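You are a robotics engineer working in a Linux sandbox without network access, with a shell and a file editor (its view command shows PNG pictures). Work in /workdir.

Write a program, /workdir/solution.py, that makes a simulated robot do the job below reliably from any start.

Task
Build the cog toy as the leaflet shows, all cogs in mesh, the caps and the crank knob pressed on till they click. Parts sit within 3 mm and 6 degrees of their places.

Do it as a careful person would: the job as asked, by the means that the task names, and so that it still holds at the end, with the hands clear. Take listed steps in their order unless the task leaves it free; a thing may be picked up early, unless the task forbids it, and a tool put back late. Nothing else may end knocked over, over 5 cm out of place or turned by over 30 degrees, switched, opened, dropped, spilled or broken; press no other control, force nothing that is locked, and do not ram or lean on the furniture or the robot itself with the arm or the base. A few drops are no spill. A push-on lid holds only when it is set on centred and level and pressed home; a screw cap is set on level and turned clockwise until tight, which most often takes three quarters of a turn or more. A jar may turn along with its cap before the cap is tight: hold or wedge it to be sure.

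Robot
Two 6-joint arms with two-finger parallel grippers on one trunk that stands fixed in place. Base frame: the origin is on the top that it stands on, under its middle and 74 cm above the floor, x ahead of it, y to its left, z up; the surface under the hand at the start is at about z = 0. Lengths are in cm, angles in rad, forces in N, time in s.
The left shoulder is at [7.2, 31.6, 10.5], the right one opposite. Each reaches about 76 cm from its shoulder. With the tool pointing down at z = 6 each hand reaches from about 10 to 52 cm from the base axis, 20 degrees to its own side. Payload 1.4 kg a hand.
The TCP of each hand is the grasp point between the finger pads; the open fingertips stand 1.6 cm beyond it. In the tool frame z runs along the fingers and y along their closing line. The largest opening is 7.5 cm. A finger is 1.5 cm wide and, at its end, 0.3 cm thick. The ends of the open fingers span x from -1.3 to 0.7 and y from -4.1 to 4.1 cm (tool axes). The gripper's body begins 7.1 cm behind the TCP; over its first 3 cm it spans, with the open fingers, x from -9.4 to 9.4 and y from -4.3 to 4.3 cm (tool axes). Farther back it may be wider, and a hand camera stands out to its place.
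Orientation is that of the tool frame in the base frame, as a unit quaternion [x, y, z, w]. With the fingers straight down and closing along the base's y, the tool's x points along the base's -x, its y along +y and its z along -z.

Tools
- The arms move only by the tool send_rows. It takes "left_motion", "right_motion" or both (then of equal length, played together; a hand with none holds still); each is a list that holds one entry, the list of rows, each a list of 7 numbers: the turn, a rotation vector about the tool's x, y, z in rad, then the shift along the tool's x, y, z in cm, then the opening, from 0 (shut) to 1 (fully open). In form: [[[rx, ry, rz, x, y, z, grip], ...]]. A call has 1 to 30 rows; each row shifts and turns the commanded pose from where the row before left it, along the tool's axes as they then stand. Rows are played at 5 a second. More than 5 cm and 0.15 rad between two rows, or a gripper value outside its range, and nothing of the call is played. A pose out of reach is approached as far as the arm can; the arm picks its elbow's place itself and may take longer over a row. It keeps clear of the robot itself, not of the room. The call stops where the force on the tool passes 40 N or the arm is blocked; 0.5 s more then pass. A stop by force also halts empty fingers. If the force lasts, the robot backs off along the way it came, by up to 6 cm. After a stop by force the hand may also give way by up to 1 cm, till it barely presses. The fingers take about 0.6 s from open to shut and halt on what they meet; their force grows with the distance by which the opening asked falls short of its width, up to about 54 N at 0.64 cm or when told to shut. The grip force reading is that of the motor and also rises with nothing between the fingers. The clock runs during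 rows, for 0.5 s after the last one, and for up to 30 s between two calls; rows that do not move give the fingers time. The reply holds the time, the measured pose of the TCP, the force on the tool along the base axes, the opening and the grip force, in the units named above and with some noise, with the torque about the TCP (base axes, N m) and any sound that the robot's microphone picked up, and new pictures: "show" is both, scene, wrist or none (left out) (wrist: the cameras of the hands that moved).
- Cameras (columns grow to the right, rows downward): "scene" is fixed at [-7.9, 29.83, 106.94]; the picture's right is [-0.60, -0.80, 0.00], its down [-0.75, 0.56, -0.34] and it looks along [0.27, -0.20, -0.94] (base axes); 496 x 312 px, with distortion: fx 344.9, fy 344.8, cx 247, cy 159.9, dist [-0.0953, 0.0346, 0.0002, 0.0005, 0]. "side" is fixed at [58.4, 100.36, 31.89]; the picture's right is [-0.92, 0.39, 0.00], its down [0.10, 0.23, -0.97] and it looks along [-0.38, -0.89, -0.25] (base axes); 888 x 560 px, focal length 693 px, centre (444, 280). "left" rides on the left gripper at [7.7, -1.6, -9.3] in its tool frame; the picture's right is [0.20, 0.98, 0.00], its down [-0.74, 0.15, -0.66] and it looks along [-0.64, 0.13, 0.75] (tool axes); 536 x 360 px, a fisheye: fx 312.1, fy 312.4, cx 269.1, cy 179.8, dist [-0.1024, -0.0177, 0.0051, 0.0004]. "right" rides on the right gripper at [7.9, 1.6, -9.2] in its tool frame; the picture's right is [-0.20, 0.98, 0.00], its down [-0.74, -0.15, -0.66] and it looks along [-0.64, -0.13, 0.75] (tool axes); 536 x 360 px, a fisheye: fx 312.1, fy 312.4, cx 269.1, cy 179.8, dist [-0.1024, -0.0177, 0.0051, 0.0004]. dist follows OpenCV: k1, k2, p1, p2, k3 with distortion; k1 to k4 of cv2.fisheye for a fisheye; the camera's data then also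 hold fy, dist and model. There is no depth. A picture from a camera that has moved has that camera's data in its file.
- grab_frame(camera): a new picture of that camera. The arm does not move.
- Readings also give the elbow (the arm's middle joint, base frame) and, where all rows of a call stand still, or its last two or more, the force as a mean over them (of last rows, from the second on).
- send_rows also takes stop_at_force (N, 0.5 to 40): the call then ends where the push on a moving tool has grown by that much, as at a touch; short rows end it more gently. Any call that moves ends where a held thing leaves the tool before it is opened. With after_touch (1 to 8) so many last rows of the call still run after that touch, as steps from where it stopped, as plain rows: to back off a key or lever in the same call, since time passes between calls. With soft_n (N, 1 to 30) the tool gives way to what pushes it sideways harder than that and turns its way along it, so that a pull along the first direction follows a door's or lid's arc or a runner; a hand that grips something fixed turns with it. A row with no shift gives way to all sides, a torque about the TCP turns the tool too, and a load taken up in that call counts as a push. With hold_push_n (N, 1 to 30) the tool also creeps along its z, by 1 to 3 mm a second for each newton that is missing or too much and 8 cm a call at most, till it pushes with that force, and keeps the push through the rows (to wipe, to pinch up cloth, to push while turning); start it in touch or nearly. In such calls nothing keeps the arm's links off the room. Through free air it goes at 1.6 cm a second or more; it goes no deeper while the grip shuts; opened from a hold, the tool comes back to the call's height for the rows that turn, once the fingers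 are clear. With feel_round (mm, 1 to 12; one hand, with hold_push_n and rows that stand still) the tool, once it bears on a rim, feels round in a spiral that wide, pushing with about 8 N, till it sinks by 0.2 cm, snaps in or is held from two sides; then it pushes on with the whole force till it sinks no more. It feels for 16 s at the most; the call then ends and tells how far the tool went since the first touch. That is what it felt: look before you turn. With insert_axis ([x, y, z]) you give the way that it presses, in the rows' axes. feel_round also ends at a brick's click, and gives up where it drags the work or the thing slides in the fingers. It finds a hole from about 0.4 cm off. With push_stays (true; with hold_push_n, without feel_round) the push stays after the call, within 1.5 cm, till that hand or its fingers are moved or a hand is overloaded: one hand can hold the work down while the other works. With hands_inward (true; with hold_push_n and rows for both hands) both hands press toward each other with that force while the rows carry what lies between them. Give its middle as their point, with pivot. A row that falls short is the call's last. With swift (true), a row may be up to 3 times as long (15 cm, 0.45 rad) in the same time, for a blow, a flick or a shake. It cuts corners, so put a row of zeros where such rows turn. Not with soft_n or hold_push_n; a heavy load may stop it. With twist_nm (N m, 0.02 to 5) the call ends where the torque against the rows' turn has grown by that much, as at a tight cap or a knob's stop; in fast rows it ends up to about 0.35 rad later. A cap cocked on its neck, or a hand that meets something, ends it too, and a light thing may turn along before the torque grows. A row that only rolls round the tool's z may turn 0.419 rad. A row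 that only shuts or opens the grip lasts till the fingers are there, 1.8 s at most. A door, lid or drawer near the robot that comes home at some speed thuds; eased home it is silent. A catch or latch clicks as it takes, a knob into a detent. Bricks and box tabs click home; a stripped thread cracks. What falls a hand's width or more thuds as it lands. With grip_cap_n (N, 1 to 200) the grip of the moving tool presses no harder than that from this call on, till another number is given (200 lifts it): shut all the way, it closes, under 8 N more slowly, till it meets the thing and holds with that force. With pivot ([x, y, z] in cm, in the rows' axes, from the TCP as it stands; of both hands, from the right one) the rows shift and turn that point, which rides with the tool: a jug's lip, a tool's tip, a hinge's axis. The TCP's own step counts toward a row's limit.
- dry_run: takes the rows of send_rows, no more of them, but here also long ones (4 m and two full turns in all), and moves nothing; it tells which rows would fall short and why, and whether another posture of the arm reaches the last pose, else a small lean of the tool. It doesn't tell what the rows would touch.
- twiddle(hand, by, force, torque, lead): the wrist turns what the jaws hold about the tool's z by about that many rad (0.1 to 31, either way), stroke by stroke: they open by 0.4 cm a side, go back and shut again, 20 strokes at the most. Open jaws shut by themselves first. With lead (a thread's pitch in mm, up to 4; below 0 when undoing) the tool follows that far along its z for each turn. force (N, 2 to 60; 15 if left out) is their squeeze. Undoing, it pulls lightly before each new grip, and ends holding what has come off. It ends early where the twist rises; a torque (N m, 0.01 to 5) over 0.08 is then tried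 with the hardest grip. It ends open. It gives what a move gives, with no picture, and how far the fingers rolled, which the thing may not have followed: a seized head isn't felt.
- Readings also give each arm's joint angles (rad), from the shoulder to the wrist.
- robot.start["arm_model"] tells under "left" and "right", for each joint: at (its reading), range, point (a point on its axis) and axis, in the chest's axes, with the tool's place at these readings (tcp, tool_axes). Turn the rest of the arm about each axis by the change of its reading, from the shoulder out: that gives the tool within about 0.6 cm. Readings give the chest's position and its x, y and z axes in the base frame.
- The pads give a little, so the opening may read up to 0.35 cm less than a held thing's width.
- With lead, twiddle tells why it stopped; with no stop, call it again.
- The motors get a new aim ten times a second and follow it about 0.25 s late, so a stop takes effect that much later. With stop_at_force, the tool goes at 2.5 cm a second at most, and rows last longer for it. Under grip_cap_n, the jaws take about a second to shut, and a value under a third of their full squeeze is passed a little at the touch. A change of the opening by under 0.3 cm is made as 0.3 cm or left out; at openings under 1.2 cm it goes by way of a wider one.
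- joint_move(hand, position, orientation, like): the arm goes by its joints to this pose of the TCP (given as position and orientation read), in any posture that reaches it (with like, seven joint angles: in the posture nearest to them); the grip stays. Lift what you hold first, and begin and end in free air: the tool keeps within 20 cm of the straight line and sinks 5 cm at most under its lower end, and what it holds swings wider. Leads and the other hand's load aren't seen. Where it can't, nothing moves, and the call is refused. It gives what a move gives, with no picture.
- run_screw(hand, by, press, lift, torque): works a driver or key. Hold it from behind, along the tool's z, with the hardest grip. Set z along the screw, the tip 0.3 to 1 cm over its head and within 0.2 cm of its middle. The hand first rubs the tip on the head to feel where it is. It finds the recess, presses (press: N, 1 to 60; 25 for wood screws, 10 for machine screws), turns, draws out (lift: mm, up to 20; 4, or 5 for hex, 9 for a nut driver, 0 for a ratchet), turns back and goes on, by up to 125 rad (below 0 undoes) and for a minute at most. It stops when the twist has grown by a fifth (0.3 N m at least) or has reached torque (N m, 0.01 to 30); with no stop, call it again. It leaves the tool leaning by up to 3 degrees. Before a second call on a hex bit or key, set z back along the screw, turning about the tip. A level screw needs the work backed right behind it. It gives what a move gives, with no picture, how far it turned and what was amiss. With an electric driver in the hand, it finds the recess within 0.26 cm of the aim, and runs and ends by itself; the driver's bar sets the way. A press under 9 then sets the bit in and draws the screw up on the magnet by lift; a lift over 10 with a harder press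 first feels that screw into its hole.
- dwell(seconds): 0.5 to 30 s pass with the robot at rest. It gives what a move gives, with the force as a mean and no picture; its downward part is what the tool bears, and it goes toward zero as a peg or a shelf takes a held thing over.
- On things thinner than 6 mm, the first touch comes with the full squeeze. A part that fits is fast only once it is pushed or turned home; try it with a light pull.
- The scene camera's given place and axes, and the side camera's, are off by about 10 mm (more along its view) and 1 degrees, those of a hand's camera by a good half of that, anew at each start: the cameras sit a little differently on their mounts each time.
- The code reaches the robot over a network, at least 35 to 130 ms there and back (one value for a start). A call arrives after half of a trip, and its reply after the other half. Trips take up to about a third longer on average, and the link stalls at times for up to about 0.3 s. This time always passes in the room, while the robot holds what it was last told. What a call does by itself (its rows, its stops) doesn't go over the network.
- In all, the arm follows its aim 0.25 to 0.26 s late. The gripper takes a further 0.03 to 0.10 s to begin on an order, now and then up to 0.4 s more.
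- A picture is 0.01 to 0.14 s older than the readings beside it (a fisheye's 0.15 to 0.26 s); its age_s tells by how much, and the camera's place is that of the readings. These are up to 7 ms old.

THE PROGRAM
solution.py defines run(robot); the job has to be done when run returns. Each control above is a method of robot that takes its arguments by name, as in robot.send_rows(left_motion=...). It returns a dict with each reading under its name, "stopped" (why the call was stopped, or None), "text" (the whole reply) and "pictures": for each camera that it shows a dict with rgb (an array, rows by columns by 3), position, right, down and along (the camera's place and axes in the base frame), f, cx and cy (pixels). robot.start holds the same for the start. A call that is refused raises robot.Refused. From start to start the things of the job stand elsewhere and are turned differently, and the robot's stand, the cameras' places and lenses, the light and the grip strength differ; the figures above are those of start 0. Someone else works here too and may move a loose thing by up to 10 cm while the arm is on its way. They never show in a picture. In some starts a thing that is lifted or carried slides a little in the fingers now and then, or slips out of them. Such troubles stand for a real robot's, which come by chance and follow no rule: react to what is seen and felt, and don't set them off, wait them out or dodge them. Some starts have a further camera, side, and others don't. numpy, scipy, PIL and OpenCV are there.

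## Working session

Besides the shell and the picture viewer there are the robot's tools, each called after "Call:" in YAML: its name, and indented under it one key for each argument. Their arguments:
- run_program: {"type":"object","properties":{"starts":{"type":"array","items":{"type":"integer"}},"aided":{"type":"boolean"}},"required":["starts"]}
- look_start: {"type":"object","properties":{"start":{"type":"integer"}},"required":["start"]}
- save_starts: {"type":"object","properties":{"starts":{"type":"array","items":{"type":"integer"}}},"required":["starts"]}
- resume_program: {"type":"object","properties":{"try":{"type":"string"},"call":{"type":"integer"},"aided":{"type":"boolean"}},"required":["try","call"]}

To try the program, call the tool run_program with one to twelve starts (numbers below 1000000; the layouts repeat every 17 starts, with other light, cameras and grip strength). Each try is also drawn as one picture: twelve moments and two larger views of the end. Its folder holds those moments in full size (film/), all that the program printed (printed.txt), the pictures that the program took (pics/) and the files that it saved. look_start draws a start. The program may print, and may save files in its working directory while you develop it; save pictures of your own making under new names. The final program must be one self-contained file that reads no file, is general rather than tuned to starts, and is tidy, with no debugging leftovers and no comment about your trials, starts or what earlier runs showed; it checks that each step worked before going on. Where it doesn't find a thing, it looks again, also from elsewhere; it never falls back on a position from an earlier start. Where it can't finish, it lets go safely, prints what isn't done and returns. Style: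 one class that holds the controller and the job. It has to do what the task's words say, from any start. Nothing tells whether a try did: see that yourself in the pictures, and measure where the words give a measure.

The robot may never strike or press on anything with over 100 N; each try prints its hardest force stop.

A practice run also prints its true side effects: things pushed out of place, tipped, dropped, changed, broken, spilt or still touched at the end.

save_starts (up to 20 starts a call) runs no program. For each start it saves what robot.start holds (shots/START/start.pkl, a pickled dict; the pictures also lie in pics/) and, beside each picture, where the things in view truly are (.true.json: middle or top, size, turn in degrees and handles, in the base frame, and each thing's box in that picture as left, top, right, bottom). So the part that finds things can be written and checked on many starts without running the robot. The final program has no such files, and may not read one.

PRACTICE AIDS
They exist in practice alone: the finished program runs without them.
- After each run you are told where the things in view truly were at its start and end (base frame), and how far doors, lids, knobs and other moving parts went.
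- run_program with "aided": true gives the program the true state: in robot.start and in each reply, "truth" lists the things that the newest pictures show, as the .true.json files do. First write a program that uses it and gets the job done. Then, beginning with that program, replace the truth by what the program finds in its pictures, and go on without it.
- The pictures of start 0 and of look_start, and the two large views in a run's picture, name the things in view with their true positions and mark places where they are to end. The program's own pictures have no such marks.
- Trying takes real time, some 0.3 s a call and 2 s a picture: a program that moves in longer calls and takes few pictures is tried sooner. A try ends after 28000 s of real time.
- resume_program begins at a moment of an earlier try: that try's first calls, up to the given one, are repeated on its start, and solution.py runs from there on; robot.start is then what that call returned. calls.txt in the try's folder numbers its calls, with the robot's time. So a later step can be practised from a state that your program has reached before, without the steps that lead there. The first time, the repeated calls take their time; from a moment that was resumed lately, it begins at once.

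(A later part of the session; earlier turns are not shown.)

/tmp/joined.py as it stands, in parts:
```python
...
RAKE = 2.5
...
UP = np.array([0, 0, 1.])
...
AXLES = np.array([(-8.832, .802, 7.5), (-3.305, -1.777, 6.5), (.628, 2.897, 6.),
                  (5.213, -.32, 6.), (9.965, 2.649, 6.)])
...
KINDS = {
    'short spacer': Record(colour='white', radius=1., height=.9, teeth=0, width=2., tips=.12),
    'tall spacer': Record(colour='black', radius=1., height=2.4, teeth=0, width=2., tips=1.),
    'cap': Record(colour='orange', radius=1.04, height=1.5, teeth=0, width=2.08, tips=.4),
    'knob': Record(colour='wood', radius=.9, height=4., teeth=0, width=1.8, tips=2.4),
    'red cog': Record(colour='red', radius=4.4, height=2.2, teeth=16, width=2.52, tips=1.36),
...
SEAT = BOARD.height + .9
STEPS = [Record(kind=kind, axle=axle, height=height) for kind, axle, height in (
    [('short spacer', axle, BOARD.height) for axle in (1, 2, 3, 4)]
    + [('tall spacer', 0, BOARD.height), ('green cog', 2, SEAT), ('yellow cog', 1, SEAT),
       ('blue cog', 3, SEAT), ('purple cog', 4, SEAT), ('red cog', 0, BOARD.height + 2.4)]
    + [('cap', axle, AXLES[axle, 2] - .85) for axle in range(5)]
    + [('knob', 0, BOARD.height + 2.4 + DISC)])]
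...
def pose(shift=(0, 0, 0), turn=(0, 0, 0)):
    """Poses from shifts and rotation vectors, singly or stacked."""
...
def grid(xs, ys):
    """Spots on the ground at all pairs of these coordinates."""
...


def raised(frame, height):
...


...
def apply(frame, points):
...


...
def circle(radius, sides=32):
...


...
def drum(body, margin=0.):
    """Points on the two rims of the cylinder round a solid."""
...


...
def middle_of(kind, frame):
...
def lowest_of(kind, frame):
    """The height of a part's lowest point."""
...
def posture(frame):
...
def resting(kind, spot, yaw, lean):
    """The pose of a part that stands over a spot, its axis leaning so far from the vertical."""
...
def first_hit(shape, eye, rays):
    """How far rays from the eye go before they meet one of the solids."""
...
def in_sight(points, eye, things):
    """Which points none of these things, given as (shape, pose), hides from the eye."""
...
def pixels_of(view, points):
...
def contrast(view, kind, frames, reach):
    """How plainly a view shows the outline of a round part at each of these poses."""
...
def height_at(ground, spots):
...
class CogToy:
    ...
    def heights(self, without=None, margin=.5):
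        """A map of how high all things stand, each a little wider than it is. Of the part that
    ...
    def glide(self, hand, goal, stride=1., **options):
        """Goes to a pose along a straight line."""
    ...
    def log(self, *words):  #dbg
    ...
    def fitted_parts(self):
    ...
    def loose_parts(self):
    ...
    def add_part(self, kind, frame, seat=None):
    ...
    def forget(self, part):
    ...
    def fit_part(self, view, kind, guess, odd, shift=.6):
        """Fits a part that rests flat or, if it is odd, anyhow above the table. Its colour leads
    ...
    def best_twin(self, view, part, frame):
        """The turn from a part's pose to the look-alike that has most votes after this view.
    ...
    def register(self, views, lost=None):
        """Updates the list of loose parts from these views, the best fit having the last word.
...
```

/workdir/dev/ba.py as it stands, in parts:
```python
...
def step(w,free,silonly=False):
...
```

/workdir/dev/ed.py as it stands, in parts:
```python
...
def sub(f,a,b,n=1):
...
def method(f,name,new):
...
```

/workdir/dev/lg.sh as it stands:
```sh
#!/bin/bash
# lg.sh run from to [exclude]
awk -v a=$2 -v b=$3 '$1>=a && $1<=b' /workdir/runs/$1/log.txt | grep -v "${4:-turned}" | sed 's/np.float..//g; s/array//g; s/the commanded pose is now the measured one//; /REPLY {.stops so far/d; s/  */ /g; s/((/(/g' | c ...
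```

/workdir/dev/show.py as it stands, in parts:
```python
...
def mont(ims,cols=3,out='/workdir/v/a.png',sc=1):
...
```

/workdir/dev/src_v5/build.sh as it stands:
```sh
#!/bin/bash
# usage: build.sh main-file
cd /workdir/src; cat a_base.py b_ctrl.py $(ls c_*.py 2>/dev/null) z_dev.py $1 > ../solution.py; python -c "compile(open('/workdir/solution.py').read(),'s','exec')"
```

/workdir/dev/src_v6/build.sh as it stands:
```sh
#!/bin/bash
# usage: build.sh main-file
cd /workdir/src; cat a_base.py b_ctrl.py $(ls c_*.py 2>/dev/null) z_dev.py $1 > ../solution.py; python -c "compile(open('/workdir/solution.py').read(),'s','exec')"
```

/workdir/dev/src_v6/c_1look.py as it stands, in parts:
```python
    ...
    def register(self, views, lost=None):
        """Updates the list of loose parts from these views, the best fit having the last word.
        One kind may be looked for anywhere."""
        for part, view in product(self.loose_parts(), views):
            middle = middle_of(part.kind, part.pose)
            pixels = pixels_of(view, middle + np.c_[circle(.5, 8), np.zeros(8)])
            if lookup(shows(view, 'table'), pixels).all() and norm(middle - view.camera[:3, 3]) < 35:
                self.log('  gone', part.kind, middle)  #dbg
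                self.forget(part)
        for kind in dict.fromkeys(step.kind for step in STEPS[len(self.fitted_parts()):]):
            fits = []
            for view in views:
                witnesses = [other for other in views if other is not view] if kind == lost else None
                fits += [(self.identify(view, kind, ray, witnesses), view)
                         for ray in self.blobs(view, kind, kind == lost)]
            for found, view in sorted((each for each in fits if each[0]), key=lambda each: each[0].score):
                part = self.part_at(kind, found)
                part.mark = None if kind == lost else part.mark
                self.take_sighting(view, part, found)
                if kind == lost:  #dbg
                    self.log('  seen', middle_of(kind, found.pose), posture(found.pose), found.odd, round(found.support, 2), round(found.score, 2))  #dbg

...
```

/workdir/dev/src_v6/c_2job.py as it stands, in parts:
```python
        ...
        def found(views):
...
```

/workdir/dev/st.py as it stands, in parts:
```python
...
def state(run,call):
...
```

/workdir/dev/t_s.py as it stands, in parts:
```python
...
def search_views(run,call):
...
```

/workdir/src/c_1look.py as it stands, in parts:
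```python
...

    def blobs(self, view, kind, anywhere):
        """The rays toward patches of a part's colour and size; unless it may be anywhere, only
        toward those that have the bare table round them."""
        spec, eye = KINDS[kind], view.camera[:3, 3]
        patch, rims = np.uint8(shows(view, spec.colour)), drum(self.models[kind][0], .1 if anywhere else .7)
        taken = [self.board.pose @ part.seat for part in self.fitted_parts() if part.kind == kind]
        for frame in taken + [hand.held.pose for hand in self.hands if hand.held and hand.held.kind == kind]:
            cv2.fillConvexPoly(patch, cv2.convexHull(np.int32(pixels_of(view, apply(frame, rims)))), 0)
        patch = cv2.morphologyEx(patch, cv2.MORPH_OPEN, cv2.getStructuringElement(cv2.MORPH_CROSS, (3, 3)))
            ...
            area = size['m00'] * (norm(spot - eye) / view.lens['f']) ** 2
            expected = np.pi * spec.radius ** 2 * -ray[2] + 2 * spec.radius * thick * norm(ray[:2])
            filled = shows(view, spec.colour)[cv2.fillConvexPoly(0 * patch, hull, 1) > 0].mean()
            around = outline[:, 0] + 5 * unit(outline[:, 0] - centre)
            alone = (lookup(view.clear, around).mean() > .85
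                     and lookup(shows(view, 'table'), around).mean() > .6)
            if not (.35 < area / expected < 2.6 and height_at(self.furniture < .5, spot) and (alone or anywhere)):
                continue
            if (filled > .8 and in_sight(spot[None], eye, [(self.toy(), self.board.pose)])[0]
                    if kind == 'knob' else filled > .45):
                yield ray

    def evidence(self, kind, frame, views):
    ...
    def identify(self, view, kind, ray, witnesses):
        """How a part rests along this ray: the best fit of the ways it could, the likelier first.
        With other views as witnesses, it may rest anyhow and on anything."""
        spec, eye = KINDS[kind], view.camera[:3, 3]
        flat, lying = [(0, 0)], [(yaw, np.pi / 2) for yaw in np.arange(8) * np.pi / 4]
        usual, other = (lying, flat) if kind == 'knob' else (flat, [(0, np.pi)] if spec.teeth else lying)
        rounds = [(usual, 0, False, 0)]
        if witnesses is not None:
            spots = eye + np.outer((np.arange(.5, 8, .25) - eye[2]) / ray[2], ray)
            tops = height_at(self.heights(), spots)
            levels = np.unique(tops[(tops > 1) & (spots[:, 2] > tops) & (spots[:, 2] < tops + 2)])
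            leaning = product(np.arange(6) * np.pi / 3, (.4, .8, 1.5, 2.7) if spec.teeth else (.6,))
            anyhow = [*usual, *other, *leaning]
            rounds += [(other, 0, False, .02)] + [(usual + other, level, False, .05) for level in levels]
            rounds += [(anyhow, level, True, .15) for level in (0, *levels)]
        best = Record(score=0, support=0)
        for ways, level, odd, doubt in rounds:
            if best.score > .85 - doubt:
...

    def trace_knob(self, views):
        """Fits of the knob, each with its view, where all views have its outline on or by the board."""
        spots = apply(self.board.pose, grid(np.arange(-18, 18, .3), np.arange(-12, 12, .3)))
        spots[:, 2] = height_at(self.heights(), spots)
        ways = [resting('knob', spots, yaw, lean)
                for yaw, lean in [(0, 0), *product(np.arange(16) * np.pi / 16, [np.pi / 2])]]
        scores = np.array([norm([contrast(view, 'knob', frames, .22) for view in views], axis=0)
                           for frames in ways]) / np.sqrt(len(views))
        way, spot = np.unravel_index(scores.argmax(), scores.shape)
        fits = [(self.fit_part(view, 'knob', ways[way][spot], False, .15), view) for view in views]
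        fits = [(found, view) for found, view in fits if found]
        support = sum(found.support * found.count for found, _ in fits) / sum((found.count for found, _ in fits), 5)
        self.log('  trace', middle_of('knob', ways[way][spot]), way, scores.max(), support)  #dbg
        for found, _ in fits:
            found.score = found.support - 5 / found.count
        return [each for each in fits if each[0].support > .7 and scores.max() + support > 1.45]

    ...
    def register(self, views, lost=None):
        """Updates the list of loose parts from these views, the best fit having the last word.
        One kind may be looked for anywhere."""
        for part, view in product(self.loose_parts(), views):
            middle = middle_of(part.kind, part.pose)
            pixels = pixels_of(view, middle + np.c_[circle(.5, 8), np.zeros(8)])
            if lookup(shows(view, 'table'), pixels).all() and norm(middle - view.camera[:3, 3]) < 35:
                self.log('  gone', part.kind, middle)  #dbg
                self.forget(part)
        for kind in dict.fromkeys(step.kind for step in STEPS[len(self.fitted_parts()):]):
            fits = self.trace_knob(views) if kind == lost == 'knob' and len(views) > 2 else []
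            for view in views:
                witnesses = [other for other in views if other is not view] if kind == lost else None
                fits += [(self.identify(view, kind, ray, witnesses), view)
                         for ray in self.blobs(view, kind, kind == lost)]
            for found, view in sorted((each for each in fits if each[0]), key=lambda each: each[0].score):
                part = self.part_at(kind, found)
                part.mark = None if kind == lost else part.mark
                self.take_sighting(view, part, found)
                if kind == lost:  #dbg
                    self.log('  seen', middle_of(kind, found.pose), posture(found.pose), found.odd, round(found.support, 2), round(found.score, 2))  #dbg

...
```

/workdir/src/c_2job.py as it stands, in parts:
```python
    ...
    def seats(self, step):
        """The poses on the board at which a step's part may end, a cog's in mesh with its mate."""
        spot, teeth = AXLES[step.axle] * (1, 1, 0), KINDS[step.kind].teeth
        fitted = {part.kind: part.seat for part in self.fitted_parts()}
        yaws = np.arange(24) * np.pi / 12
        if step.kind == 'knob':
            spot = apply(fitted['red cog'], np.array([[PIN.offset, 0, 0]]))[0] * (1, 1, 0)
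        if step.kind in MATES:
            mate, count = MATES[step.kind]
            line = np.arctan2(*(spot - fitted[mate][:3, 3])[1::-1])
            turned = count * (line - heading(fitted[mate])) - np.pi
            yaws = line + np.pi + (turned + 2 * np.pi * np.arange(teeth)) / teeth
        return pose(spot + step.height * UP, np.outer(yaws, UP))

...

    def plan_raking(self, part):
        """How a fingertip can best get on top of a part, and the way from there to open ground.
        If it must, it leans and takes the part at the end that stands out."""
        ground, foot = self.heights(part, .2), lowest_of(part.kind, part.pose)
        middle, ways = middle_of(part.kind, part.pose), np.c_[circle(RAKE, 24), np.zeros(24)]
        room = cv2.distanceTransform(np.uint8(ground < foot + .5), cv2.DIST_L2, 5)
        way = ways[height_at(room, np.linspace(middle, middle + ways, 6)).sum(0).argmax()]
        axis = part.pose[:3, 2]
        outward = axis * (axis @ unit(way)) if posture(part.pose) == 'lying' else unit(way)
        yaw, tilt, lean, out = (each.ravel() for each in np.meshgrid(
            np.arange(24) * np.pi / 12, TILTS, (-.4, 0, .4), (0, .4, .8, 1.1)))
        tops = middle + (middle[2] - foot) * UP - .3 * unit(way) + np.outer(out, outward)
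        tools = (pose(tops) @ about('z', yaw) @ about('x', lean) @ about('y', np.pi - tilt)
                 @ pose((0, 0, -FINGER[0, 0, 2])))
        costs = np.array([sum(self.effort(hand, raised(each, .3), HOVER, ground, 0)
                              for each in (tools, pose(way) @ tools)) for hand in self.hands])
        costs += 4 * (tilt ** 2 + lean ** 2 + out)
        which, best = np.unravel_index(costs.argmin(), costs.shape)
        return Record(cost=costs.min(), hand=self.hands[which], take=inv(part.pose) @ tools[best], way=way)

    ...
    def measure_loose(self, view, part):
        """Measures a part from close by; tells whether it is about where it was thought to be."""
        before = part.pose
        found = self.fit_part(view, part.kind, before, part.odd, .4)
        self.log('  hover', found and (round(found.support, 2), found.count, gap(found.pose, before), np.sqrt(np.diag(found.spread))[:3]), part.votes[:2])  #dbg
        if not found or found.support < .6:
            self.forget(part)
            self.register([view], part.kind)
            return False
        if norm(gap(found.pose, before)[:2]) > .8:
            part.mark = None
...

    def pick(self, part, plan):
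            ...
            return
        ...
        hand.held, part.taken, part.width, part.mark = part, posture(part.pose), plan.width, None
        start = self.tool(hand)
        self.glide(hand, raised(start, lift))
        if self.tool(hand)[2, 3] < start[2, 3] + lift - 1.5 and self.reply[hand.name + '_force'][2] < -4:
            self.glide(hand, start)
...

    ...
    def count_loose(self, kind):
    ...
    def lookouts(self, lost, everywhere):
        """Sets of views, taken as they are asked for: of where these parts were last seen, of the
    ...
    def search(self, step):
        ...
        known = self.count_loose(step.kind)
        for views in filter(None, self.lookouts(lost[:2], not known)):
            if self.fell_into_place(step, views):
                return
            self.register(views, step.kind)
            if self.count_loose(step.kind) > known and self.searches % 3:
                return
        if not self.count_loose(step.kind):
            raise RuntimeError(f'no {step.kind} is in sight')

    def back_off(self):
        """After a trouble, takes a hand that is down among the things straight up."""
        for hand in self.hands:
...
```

```bash
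cd /workdir/dev; python t_end.py 031_start12 031_start13 031_start4 031_start7; for s in 12 13 4 7; do echo "--- $s"; grep -E "INJECT|== |TROUBLE|gripped|trace" ../runs/031_start$s/log.txt | sed 's/np.float..//g; s/array//g; s/  */ /g' | awk '/INJECT/{f=1} f' | grep -v "== search" | head -n $([ $s = 13 ] && echo 45 || echo 9) | cut -c1-125; done
```

```text
--- 12
358 INJECT knob [32.23, 23.5, 12.27]
360 TROUBLE the knob slipped out of the fingers
367 trace [30.82 19.47 2.88] 8 0.7237267235555987 0.505428
375 trace [23.61 12.88 2.88] 6 0.7000758564140305 0.44445732
397 trace [22.11 11.98 3.98] 0 0.5484765619854891 0.45293343
420 trace [26.3 1.47 2.88] 1 0.5028944276234318 0.54395735
430 trace [23.01 11.68 2.88] 7 0.8051583543680385 0.45071557
430 TROUBLE no knob is in sight
452 trace [22.71 11.98 2.88] 6 0.5455992566976345 0.4982693
--- 13
348 INJECT knob [21.91, -1.13, 12.51]
350 TROUBLE the knob slipped out of the fingers
357 trace [31.13 8.11 2.88] 1 0.6632365286640735 0.5988305
363 trace [27.84 8.37 3.98] 0 0.9015744707499154 0.82359713
363 == knob 0 free (([27.94, 8.31, 2.04]), 'upright', (0.6)) left board open 3.4 lean 0.0 tilts 0 0
369 gripped 1.68
370 == knob 0 held (([27.85, 8.54, 4.95]), 'upright', (0.6)) left board open 1.7 lean -0.0 tilts 1 0
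372 INJECT knob [22.06, -1.37, 12.42]
374 TROUBLE the knob slipped out of the fingers
384 trace [28.05 11.06 0.9 ] 1 0.7176159125187093 0.6883535
384 == knob 0 free (([29.97, 11.26, 0.84]), 'lying', (47.4)) right [ 19.27 -41.5 0.9 ] open 5.6 lean 0.0 tilts 10 10
390 gripped 3.92
391 == knob 0 held (([29.88, 11.38, 3.73]), 'lying', (47.2)) right [ 19.27 -41.5 0.9 ] open 3.9 lean -0.0 tilts 10 10
397 == knob 0 free (([ 19.03, -41.5 , 0.9 ]), 'lying', (6.3)) right [ 32.68 -44.82 0.17] open 3.4 lean 0.0 tilts 25 54
404 gripped 1.68
405 == knob 0 held (([ 18.69, -41.31, 4.06]), 'lying', (5.0)) right [ 32.76 -44.86 0.13] open 1.7 lean 0.01 tilts 26 57
411 == knob 0 free (([ 33.19, -45.06, 0. ]), 'upright', (0.4)) right board open 3.4 lean 0.0 tilts 0 0
417 gripped 1.68
418 == knob 0 held (([ 32.51, -44.79, 3. ]), 'upright', (0.4)) right board open 1.7 lean 0.0 tilts 1 0
421 INJECT knob [23.29, 0.35, 12.2]
423 TROUBLE the knob slipped out of the fingers
434 trace [29.17 -5.28 2.88] 1 0.5717351395147339 0.47105202
448 trace [29.17 -5.28 2.88] 1 0.6507550676791197 0.5326725
471 trace [19.77 9. 2.88] 1 0.4729491312699188 0.48283675
493 trace [32.46 -5.54 2.88] 15 0.4740390653821071 0.5043332
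507 trace [28.79 -2.54 4.96] 3 0.7187340336083411 0.56842566
507 == knob 0 free (([ 60.74, -57.64, 1.37]), 'upright', inf)
507 == rake [ 60.83 -58.47 3.18] 2.5804513981353936 [-2.51 0. 0. ] 42.64273555858093
512 == knob 0 free (([ 65.37, -25.51, 0.4 ]), 'lying', inf)
512 == rake [ 63.97 -24.08 0.41] 2.249041942169776 [2.51 0. 0. ] 37.092562937661604
521 trace [ 9.24 -10.03 2. ] 0 0.0 0.0
527 trace [ 9.24 -10.03 2. ] 0 0.0 0.0
549 trace [34.72 -7.52 2.88] 16 0.47361069726612437 0.5682666
549 == knob 0 free (([ 62.72, -59.98, 1.06]), 'lying', inf)
549 == rake [ 61. -60.99 1.07] 2.7782880660090274 [-2.43 0.65 0. ] 42.64273555858092
559 trace [ 9.24 -10.03 2. ] 0 0.0 0.0
583 trace [23.97 5.06 2.88] 15 0.4652196351318106 0.5976828
583 == knob 0 free (([ 56.44, -17.4 , 5.9 ]), 'lying', (11.9)) right [ 19.26 -17.86 0.13] open 3.4 lean 0.26 tilts 46 38
597 trace [42.12 2.43 2.88] 9 0.7649714460489995 0.5058889
619 trace [33.38 -5.31 2.88] 15 0.47660445772227766 0.5089709
641 trace [24.23 8.35 2.88] 1 0.481144484024175 0.47041598
655 trace [28.79 -2.54 4.96] 3 0.7482969853485827 0.59146786
655 == knob 0 free (([ 55.54, -16.08, 5.17]), 'lying', inf)
655 == rake [ 55.39 -14.08 5.17] 0.9943304398734103 [-2.43 0.65 0. ] 24.896734680631273
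671 trace [42.12 2.43 2.88] 9 0.7741675672907802 0.47053275
--- 4
405 INJECT knob [29.42, -2.96, 12.29]
407 TROUBLE the knob slipped out of the fingers
414 trace [23.97 -2.71 2.88] 2 0.7206905547687117 0.6731313
422 trace [23.99 -3.61 2.88] 3 0.7058692245121766 0.5887162
444 trace [ 24.58 -19.2 3.98] 0 0.5901620489075462 0.4954909
467 trace [23.97 -2.71 2.88] 2 0.5020895211299499 0.8496502
477 trace [23.7 -4.21 2.88] 3 0.7377694084351101 0.58066404
477 TROUBLE no knob is in sight
500 trace [ 25.18 -19.19 2.88] 10 0.5927205042577532 0.43967634
--- 7
365 INJECT knob [32.61, -1.28, 12.5]
367 TROUBLE the knob slipped out of the fingers
374 trace [32.65 4.64 2.88] 8 0.764855612706561 0.70186
374 == knob 0 free (([32.25, 2.51, 2.86]), 'lying', (6.9)) left [ 31.32 -29.68 0.17] open 3.4 lean -0.0 tilts 25 54
382 gripped 1.66
386 TROUBLE the knob is stuck
386 == knob 0 free (([32.4 , 2.35, 4.2 ]), 'lying', (10.4)) left [ 31.32 -29.68 0.17] open 3.4 lean 0.0 tilts 26 54
396 trace [33.55 4.68 3.98] 0 0.7623005342724041 0.49447027
407 trace [23.76 1.87 3.98] 0 0.6145901208577486 0.4734153
```

View /workdir/v/a.png

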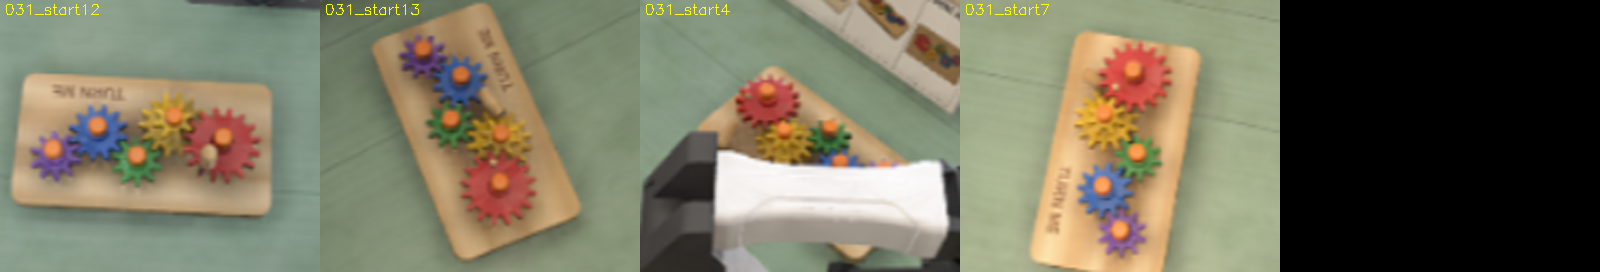

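```bash
cd /workdir/dev; for s in 13 4 7 12; do ls ../runs/031_start$s/state_* | sed 's/.*_//; s/.pkl//' | sort -n | awk '$1>340' | head -n 18 | tr '\n' ' '; echo; done; cat > t_out3.py <<'E'
from t_s import *
ims=[]
for run,call,sel,mid,way in (('031_start4',407,[0,1,2,3,4,5],(23.97,-2.71,2.88),2),('031_start13',423,[0,1,2,3,4,5],(28.79,-2.54,4.96),3),('031_start7',389,[0,1,2,3,4,5],(32.65,4.64,2.88),8)):
    job,views,tr=search_views(run,call)
    f=resting('knob',np.array(mid)-.9*UP,(way-1)*np.pi/16,np.pi/2)
    for i in sel:
        v=views[i];im=np.uint8(v.rgb).copy();x=job.fit_part(v,'knob',f,False,.15);y=job.fit_part(v,'knob',f,True,.15)
        c=pixels_of(v,np.array([mid]))[0];big=cv2.resize(cv2.getRectSubPix(im,(100,100),(float(c[0]),float(c[1]))),None,fx=2.6,fy=2.6,interpolation=cv2.INTER_CUBIC)
        if x:
            for p,a in zip(x.pixels,x.agree): cv2.circle(big,tuple(np.int32((p-c+50)*2.6)),1,(0,255,0) if a>.5 else (255,0,255),-1)
        cv2.putText(big,f"{v.call} c{contrast(v,'knob',f[None],.22)[0]:.2f} "+' '.join(f'{z.support:.2f}/{z.count}' if z else '-' for z in (x,y)),(3,14),0,.42,(255,255,0));ims.append(big)
mont(ims,6,sc=1)
E
python t_out3.py
```

```text
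346 350 363 370 374 384 391 397 405 411 418 423 507 512 514 549 552 583 
343 353 364 370 377 385 393 403 407 477 532 587 642 697 752 807 862 917 
346 354 363 367 374 386 389 466 525 584 628 631 633 709 713 789 848 907 
345 352 360 430 484 538 592 646 700 753 805 867 921 943 1005 
```

View /workdir/v/a.png

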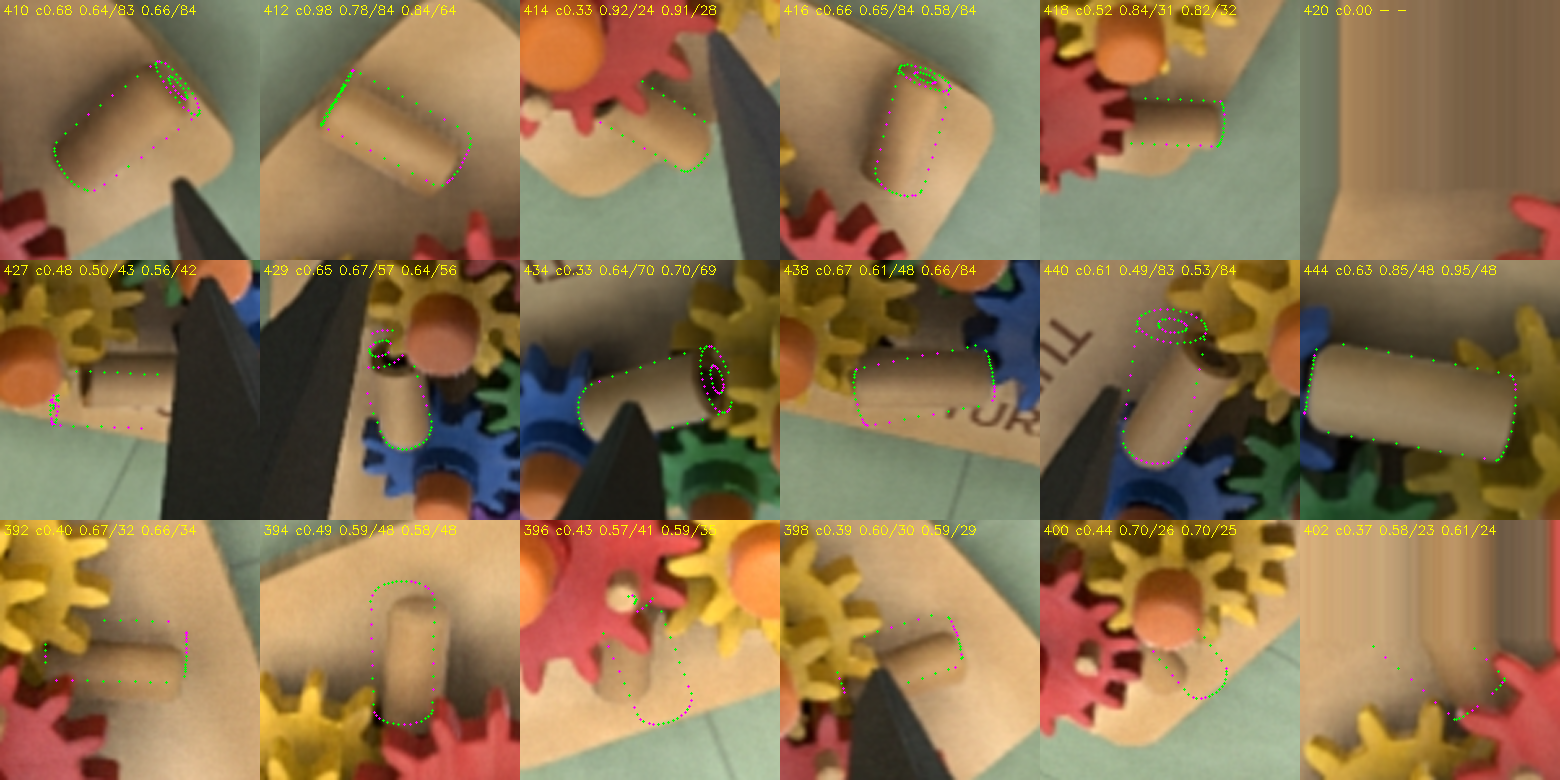

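```bash
cd /workdir/dev; python - <<'E'
import sys;sys.path.insert(0,'/workdir/dev')
from ed import *
method(L,'trace_knob','''
    def trace_knob(self, views, least):
        """Looks for the knob's outline on and by the board in all views together, and lists the
        best place if it is so good. Where the fingers have found nothing, it counts for less."""
        spots = apply(self.board.pose, grid(np.arange(-18, 18, .3), np.arange(-12, 12, .3)))
        ground, frames = self.heights(margin=0), []
        level = height_at(ground, spots)
        for yaw in np.arange(16) * np.pi / 16:
            lying = resting('knob', spots, yaw, np.pi / 2)
            ends = [height_at(ground, spots + end * lying[:, :3, 2]) for end in (-1.7, 1.7)]
            bridge = np.min(ends, 0)
            frames += [raised(lying, level), raised(lying, bridge)[bridge > level]]
        frames.append(raised(resting('knob', spots, 0, 0), level))
        scores = np.concatenate([norm([contrast(view, 'knob', some, .22) for view in views], axis=0)
                                 for some in frames]) / np.sqrt(len(views))
        frames, best = np.concatenate(frames), Record(score=least, pose=None)
        middles = middle_of('knob', frames)
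        for tool in self.hands[0].tried + self.hands[1].tried:
            scores -= .1 * (norm(middles - tool[:3, 3], axis=1) < 3)
        for _ in range(5):
            index = scores.argmax()
            fits = [self.fit_part(view, 'knob', frames[index], False, .15) for view in views]
            score = scores[index] + sum(found.support for found in fits if found) / (sum(map(bool, fits)) + .2)
            self.log('  trace', middles[index], posture(frames[index]), scores[index], score)  #dbg
            best = Record(score=score, pose=frames[index]) if score > best.score else best
            scores[norm(middles - middles[index], axis=1) < 2] = 0
        if best.pose is not None:
            part = self.add_part('knob', best.pose)
            part.mark = None
            for view in views:
                part.pose = part.pose @ self.best_twin(view, part, part.pose)
''')
sub(L,"fits = self.trace_knob(views) if kind == lost == 'knob' and len(views) > 2 else []","fits = []")
sub(L,'''            if (filled > .8 and in_sight(spot[None], eye, [(self.toy(), self.board.pose)])[0]
                    if kind == 'knob' else filled > .45):
                yield ray
''','''            if kind == 'knob' and filled > .8 and not self.on_bare_board(eye, ray) or kind != 'knob' and filled > .45:
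                yield ray
''')
sub(L,'''    def blobs(self, view, kind, anywhere):''','''    def on_bare_board(self, eye, ray):
        """Whether a ray meets the board before anything that is on it."""
        toy, into = self.toy(), inv(self.board.pose)
        slab, rest = (first_hit(shape, apply(into, eye[None])[0], ray[None] @ into[:3, :3].T)[0]
                      for shape in (toy[:1], toy[1:]))
        return slab < rest

    def blobs(self, view, kind, anywhere):''')
sub(L,"tops = height_at(self.heights(), spots)","tops = height_at(self.heights() * (self.furniture < 1), spots)")
sub(J,'''            self.register(views, step.kind)
            if self.count_loose(step.kind) > known and self.searches % 3:
                return
        if not self.count_loose(step.kind):
            raise RuntimeError(f'no {step.kind} is in sight')
''','''            self.register(views, step.kind)
            if step.kind == 'knob' and 2 < len(views) < 8:
                self.trace_knob(views, 1.45 if len(views) < 5 or self.searches < 2 else 1.15)
            if self.count_loose(step.kind) > known and self.searches % 3:
                return
        if not self.count_loose(step.kind):
            raise RuntimeError(f'no {step.kind} is in sight')
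''')
E
cd /workdir; src/build.sh m_resume.py; cd dev; cat > t_out4.py <<'E'
from t_s import *
for arg in sys.argv[1:]:
    run,call,a,b=arg.split(':');job,views,tr=search_views(run,int(call));views=views[int(a):int(b) or None]
    out=[];job.log=lambda *w: w[0].strip()=='trace' and out.append((round(w[4],2),round(w[3],2),w[1].round(1).tolist()))
    t=time.time();job.register(views,'knob');bl=[(middle_of(p.kind,p.pose).round(1).tolist(),posture(p.pose),p.odd) for p in job.loose_parts()];job.trace_knob(views,0)
    print(arg,'blobs',bl,'trace',*[f'{a:.2f}({b:.2f}){c}' for a,b,c in sorted(out)[::-1][:3]],round(time.time()-t))
E
python t_out4.py 029_start12:920:0:3 029_start13:721:0:3 031_start4:407:0:3 031_start4:407:0:7 031_start4:407:-5:0 031_start13:423:0:3 031_start13:423:0:7 031_start13:423:-5:0 031_start7:367:0:3 031_start7:389:0:3 031_start7:389:0:7 031_start7:389:-5:0 031_start12:360:0:3 031_start12:360:0:7 031_start13:350:0:3 030_start2004:446:0:3 026_start41:349:0:3
```

```text
029_start12:920:0:3 blobs [] trace 1.51(0.79)[35.3, 16.2, 2.9] 1.11(0.65)[30.8, 19.5, 4.0] 1.05(0.63)[33.2, 17.4, 2.9] 2
029_start13:721:0:3 blobs [] trace 1.69(0.81)[27.1, 6.3, 4.0] 1.04(0.58)[24.5, 7.4, 2.9] 1.02(0.56)[39.1, -1.9, 2.9] 2
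031_start4:407:0:3 blobs [] trace 1.43(0.72)[24.0, -2.7, 2.9] 1.17(0.61)[24.0, -18.0, 2.9] 1.13(0.60)[24.0, -20.1, 2.9] 2
031_start4:407:0:7 blobs [] trace 1.29(0.71)[24.0, -3.6, 2.9] 1.15(0.64)[25.7, -15.9, 2.9] 1.08(0.61)[24.9, -18.6, 2.9] 4
031_start4:407:-5:0 blobs [] trace 1.31(0.74)[23.7, -4.2, 2.9] 1.19(0.73)[25.5, -19.2, 2.9] 1.17(0.72)[26.0, -15.3, 2.9] 3
031_start13:423:0:3 blobs [] trace 1.15(0.56)[28.8, -2.2, 5.0] 1.13(0.54)[25.1, 4.7, 2.9] 1.05(0.57)[39.9, -2.2, 2.9] 2
031_start13:423:0:7 blobs [] trace 1.25(0.61)[29.1, -2.6, 5.0] 1.17(0.65)[29.2, -5.3, 2.9] 1.15(0.58)[25.1, 4.4, 2.9] 4
031_start13:423:-5:0 blobs [] trace 1.26(0.72)[29.1, -2.6, 5.0] 1.20(0.70)[30.5, -3.6, 2.9] 1.19(0.68)[32.8, -5.6, 2.9] 3
031_start7:367:0:3 blobs [] trace 1.44(0.76)[32.6, 4.6, 2.9] 1.17(0.67)[22.2, 3.3, 2.9] 1.16(0.65)[35.1, 3.2, 2.9] 2
031_start7:389:0:3 blobs [] trace 1.27(0.62)[28.6, -5.7, 2.9] 1.14(0.66)[33.5, 4.7, 4.0] 1.11(0.60)[27.6, -4.0, 5.0] 2
031_start7:389:0:7 blobs [] trace 1.20(0.58)[28.9, -6.3, 2.9] 1.09(0.57)[20.0, 4.7, 2.9] 1.08(0.61)[23.8, 1.9, 4.0] 4
031_start7:389:-5:0 blobs [] trace 1.22(0.69)[23.8, 1.6, 4.0] 1.22(0.68)[21.6, 4.2, 2.9] 1.16(0.65)[19.5, 3.8, 2.9] 3
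031_start12:360:0:3 blobs [([41.0, -25.0, 1.0], 'upright', True), ([47.7, -40.2, 1.0], 'upright', True)] trace 1.25(0.72)[30.8, 19.5, 2.9] 1.17(0.69)[32.0, 23.4, 6.5] 1.11(0.67)[33.5, 20.4, 2.9] 2
031_start12:360:0:7 blobs [([41.0, -25.0, 1.0], 'upright', True), ([47.7, -40.2, 1.0], 'upright', True), ([33.5, 29.4, 2.3], 'upright', True)] trace 1.19(0.70)[33.2, 19.2, 2.9] 1.14(0.70)[23.6, 12.9, 2.9] 1.13(0.67)[22.4, 10.5, 2.9] 6
031_start13:350:0:3 blobs [] trace 1.36(0.54)[27.6, 9.0, 4.0] 1.22(0.66)[31.1, 8.1, 2.9] 1.16(0.62)[33.5, 7.9, 2.9] 2
030_start2004:446:0:3 blobs [([25.3, -49.5, 0.6], 'lying', False)] trace 1.24(0.64)[35.7, -18.3, 2.9] 1.20(0.64)[35.5, -9.9, 2.9] 1.19(0.57)[24.9, -18.6, 2.9] 2
026_start41:349:0:3 blobs [([39.2, -36.1, 0.8], 'lying', False)] trace 1.29(0.55)[38.0, -8.4, 2.9] 0.99(0.54)[35.3, -8.5, 2.9] 0.87(0.35)[39.4, -6.8, 2.9] 2
```

```bash
cd /workdir/dev; python - <<'E'
import sys;sys.path.insert(0,'/workdir/dev')
from ed import *
sub(L,'''        frames.append(raised(resting('knob', spots, 0, 0), level))
''','''        frames += [raised(resting('knob', spots, 0, 0), level), self.board.pose @ self.seats(STEPS[-1])[:1]]
''')
sub(J,'''            if step.kind == 'knob' and 2 < len(views) < 8:
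                self.trace_knob(views, 1.45 if len(views) < 5 or self.searches < 2 else 1.15)
            if self.count_loose(step.kind) > known and self.searches % 3:
                return
        if not self.count_loose(step.kind):
''','''            if step.kind == 'knob':
                self.trace_knob(views, 1.35)
            if self.count_loose(step.kind) > known and self.searches % 3:
                return
        if step.kind == 'knob' and not self.count_loose('knob'):
            self.trace_knob(views, 1)
        if not self.count_loose(step.kind):
''')
sub(J,"for views in filter(None, self.lookouts(lost[:2], not known)):\n            if self.fell_into_place","for views in self.lookouts(lost[:2], not known):\n            if views and self.fell_into_place")
sub(L,'''        spots = apply(self.board.pose, grid(np.arange(-18, 18, .3), np.arange(-12, 12, .3)))
''','''        if len(views) < 2:
            return
        spots = apply(self.board.pose, grid(np.arange(-18, 18, .3), np.arange(-12, 12, .3)))
''')
sub(J,'''        """Measures a part from close by; tells whether it is about where it was thought to be."""''',
'''        """Measures a part from close by; tells whether it is about where it was thought to be. The
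        knob may hardly show on the board; there it is left to the fingers to tell."""''')
sub(J,'''        if not found or found.support < .6:
            self.forget(part)''','''        if not found or found.support < .6:
            if part.kind == 'knob' and lowest_of('knob', before) > 1:
                return True
            self.forget(part)''')
sub(J,'''        start = self.tool(hand)
        self.glide(hand, raised(start, lift))
''','''        if self.covered(part):
            self.glide(hand, pose(.6 * self.way_out(part) + .2 * UP) @ self.tool(hand), .4)
        start = self.tool(hand)
        self.glide(hand, raised(start, lift))
''')
sub(J,'''    def plan_raking(self, part):''','''    def covered(self, part):
        """Whether a part reaches under the red cog."""
        rims = apply(inv(self.board.pose) @ part.pose, drum(self.models[part.kind][0]))
        under = (norm(rims[:, :2] - AXLES[0, :2], axis=1) < KINDS['red cog'].radius - .2) & (rims[:, 2] < SEAT + 1.5)
        return under.any() and any(other.kind == 'red cog' for other in self.fitted_parts())

    def way_out(self, part):
        """The shift that best takes a part to open ground."""
        middle, ways = middle_of(part.kind, part.pose), np.c_[circle(RAKE, 24), np.zeros(24)]
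        flat = self.heights(part, .2) < lowest_of(part.kind, part.pose) + .5
        room = cv2.distanceTransform(np.uint8(flat), cv2.DIST_L2, 5)
        return ways[height_at(room, np.linspace(middle, middle + ways, 6)).sum(0).argmax()]

    def plan_raking(self, part):''')
sub(J,'''        middle, ways = middle_of(part.kind, part.pose), np.c_[circle(RAKE, 24), np.zeros(24)]
        room = cv2.distanceTransform(np.uint8(ground < foot + .5), cv2.DIST_L2, 5)
        way = ways[height_at(room, np.linspace(middle, middle + ways, 6)).sum(0).argmax()]
        axis = part.pose[:3, 2]
''','''        middle, axis, way = middle_of(part.kind, part.pose), part.pose[:3, 2], self.way_out(part)
''')
E
cd /workdir; src/build.sh m_resume.py; cd dev; python t_out4.py 031_start12:360:0:3 031_start12:360:0:7; python - <<'E'
from t_s import *
job=state('031_start12',360);print([(p.kind,p.looks,middle_of(p.kind,p.pose)) for p in job.loose_parts()])
job=state('031_start7',374);p=job.loose_parts();print([(q.kind,job.covered(q),job.way_out(q),q.pose[:3,2]) for q in p])
E
./lg.sh 031_start7 374 389 "turned\|dry" 150; ./lg.sh 031_start12 0 360 | grep "new\|survey" | cut -c1-120 | tail -8
```

```text
031_start12:360:0:3 blobs [([41.0, -25.0, 1.0], 'upright', True), ([47.7, -40.2, 1.0], 'upright', True)] trace 1.57(0.85)[30.6, 23.1, 7.6] 1.25(0.72)[30.8, 19.5, 2.9] 1.11(0.67)[33.5, 20.4, 2.9] 2
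031_start12:360:0:7 blobs [([41.0, -25.0, 1.0], 'upright', True), ([47.7, -40.2, 1.0], 'upright', True), ([33.5, 29.4, 2.3], 'upright', True)] trace 1.53(0.71)[30.6, 23.1, 7.6] 1.19(0.70)[33.2, 19.2, 2.9] 1.14(0.70)[23.6, 12.9, 2.9] 6
[('short spacer', np.float32(0.81578946), array([ 40.97, -25.01,   1.04])), ('short spacer', np.float32(0.9421528), array([ 47.74, -40.18,   0.96]))]
[('knob', True, array([0.65, 2.43, 0.  ]), array([ 0.26,  0.97, -0.  ]))]
374 seat [1. 1. 1.] [0.09 0.16 0.09]
374 trace [32.65 4.64 2.88] 8 0.764855612706561 0.70186
374 new knob [32.76 4.44 2.86] lying 0.9 False
374 seen [32.76 4.44 2.86] lying False 0.9 0.77
374 == knob 0 free ([32.25, 2.51, 2.86]), 'lying', (6.9)) left [ 31.32 -29.68 0.17] open 3.4 lean -0.0 tilts 25 54
377 travel left [33.2 6.09 7.48] way 2 rows 33 3.78 1.2
379 hover (0.62), 38, ([-0.26, 0.17, -0.04, -0. , -0. , -0.12]), ([0.03, 0.02, 0.08])) [ 0. -0.07]
380 glide [ 0.12 0.05 -3.04] miss [-0.22 0.14 -0.16] [0.28 0.62 0.48] F [-0.7, 0.6, 0.4]
381 glide [ 0.22 -0.14 -0.64] miss [0.13 0.01 0.08] [-0.08 -0.11 -0.02] F [-0.4, 0.1, 1.3]
382 gripped 1.66
383 glide [0. 0. 3.7] miss [-0.4 0.61 -2. ] [ 2.68 1.57 -0.09] F [-1.0, 0.0, -5.4]
384 glide [ 0.4 -0.61 -1.71] miss [ 0.19 -0.22 1.33] [-0.95 -0.46 -0.08] F [1.5, 0.5, -0.7]
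386 glide [0. 0. 3.7] miss [ 0.06 -0.11 -0.11] [-0.39 -0.11 -0.07] F [-1.2, -0.1, -0.1]
386 TROUBLE the knob is stuck
386 == knob 0 free ([32.4 , 2.35, 4.2 ]), 'lying', (10.4)) left [ 31.32 -29.68 0.17] open 3.4 lean 0.0 tilts 26 54
388 travel left [33.79 5.81 8.57] way 1 rows 1 2.1 1.2
389 hover (0.55), 43, ([ 0.72, 0.65, -0.03, 0. , 0. , 0.17]), ([0.02, 0.01, 0.08])) [ 0. -0.07]
389 == search knob
44 new knob [ 28.1 -24.2 0.9] lying 0.77 False
44 new cap [ 27.99 -24.38 0.73] upright 1.0 False
44 new purple cog [ 40.11 -22.36 1.06] upright 0.95 False
44 new green cog [ 15.54 -23.31 1.1 ] upright 0.98 False
44 survey [('cap', 'upright', [25.9, 61.7], 3.0), ('yellow cog', 'upright', [17.5, 42.5], 2.9), ('blue cog', 'upright', 
70 new short spacer [ 40.97 -25.01 1.04] upright 0.82 True
70 new short spacer [46.56 2.88 0.49] upright 0.72 False
70 new short spacer [ 47.74 -40.18 0.96] upright 0.94 True
```

```bash
cd /workdir; ls; ls src dev | head -120; wc -l src/*.py; cat src/build.sh src/final.sh
```

```text
dev
pics
runs
shots
solution.py
src
start0
v
dev:
__pycache__
ba.pkl
ba.py
ba2.py
ba3.pkl
ba3.py
base.py
c1.py
cmd.pkl
dl.sh
ed.py
eng.py
harvest.py
hs.py
hv
k1.py
k2.py
k3.py
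kin.py
lg.sh
replay.py
resume.json
show.py
src_v0
src_v1
src_v2
src_v3
src_v4
src_v5
src_v6
st.py
sum.sh
t1.py
t2.pkl
t2.py
t3.py
t_arm.py
t_ball.py
t_ball2.py
t_cal.py
t_cls.py
t_cmd.py
t_cov.py
t_end.py
t_ext.py
t_far.py
t_flip.py
t_g.py
t_h0.py
t_h1.py
t_h2.py
t_h3.py
t_h4.py
t_id.py
t_id2.py
t_inv.py
t_inv2.py
t_k.py
t_k1.py
t_map.py
t_mat.py
t_mc.py
t_mv.py
t_near.py
t_oth.py
t_out.py
t_out2.py
t_out3.py
t_out4.py
t_p2.py
t_p3.py
t_pin.py
t_plan.py
t_pole.py
t_pole2.py
t_press.py
t_s.py
t_s2.py
t_self.py
t_self2.py
t_self3.py
t_self4.py
t_self5.py
t_self6.py
t_sur.py
t_tmp.py
t_v.py
t_w.py
t_x.py
vis0.py

src:
a_base.py
b_ctrl.py
build.sh
c_1look.py
c_2job.py
final.sh
m_dry.py
m_flip.py
m_main.py
m_resume.py
m_stress.py
m_stress2.py
m_stress3.py
m_stress4.py
z_dev.py
   651 src/a_base.py
   361 src/b_ctrl.py
   481 src/c_1look.py
   622 src/c_2job.py
    26 src/m_dry.py
    38 src/m_flip.py
     6 src/m_main.py
    17 src/m_resume.py
    32 src/m_stress.py
    37 src/m_stress2.py
    38 src/m_stress3.py
    38 src/m_stress4.py
    44 src/z_dev.py
  2391 total
#!/bin/bash
# usage: build.sh main-file
cd /workdir/src; cat a_base.py b_ctrl.py $(ls c_*.py 2>/dev/null) z_dev.py $1 > ../solution.py; python -c "compile(open('/workdir/solution.py').read(),'s','exec')"
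#!/bin/bash
# writes the tidy program to $1 (default: ../solution.py)
cd /workdir/src; out=${1:-/workdir/solution.py}
cat a_base.py b_ctrl.py c_1look.py c_2job.py | grep -v '#dbg' | cat -s > /tmp/stripped.py
python - "$out" <<'P'
import re,sys
a=open('/workdir/src/a_base.py').read()+open('/workdir/src/b_ctrl.py').read()+open('/workdir/src/c_1look.py').read()+open('/workdir/src/c_2job.py').read()
t='\n'.join(l for l in a.split('\n') if '#dbg' not in l)
t=re.sub(r'\n\n\n+(?=    )','\n\n',t)
t=re.sub(r'\n{4,}','\n\n\n',t).rstrip('\n')+'\n\n\ndef run(robot):\n    CogToy(robot).run()\n'
compile(t,'s','exec');open(sys.argv[1],'w').write(t)
P
```

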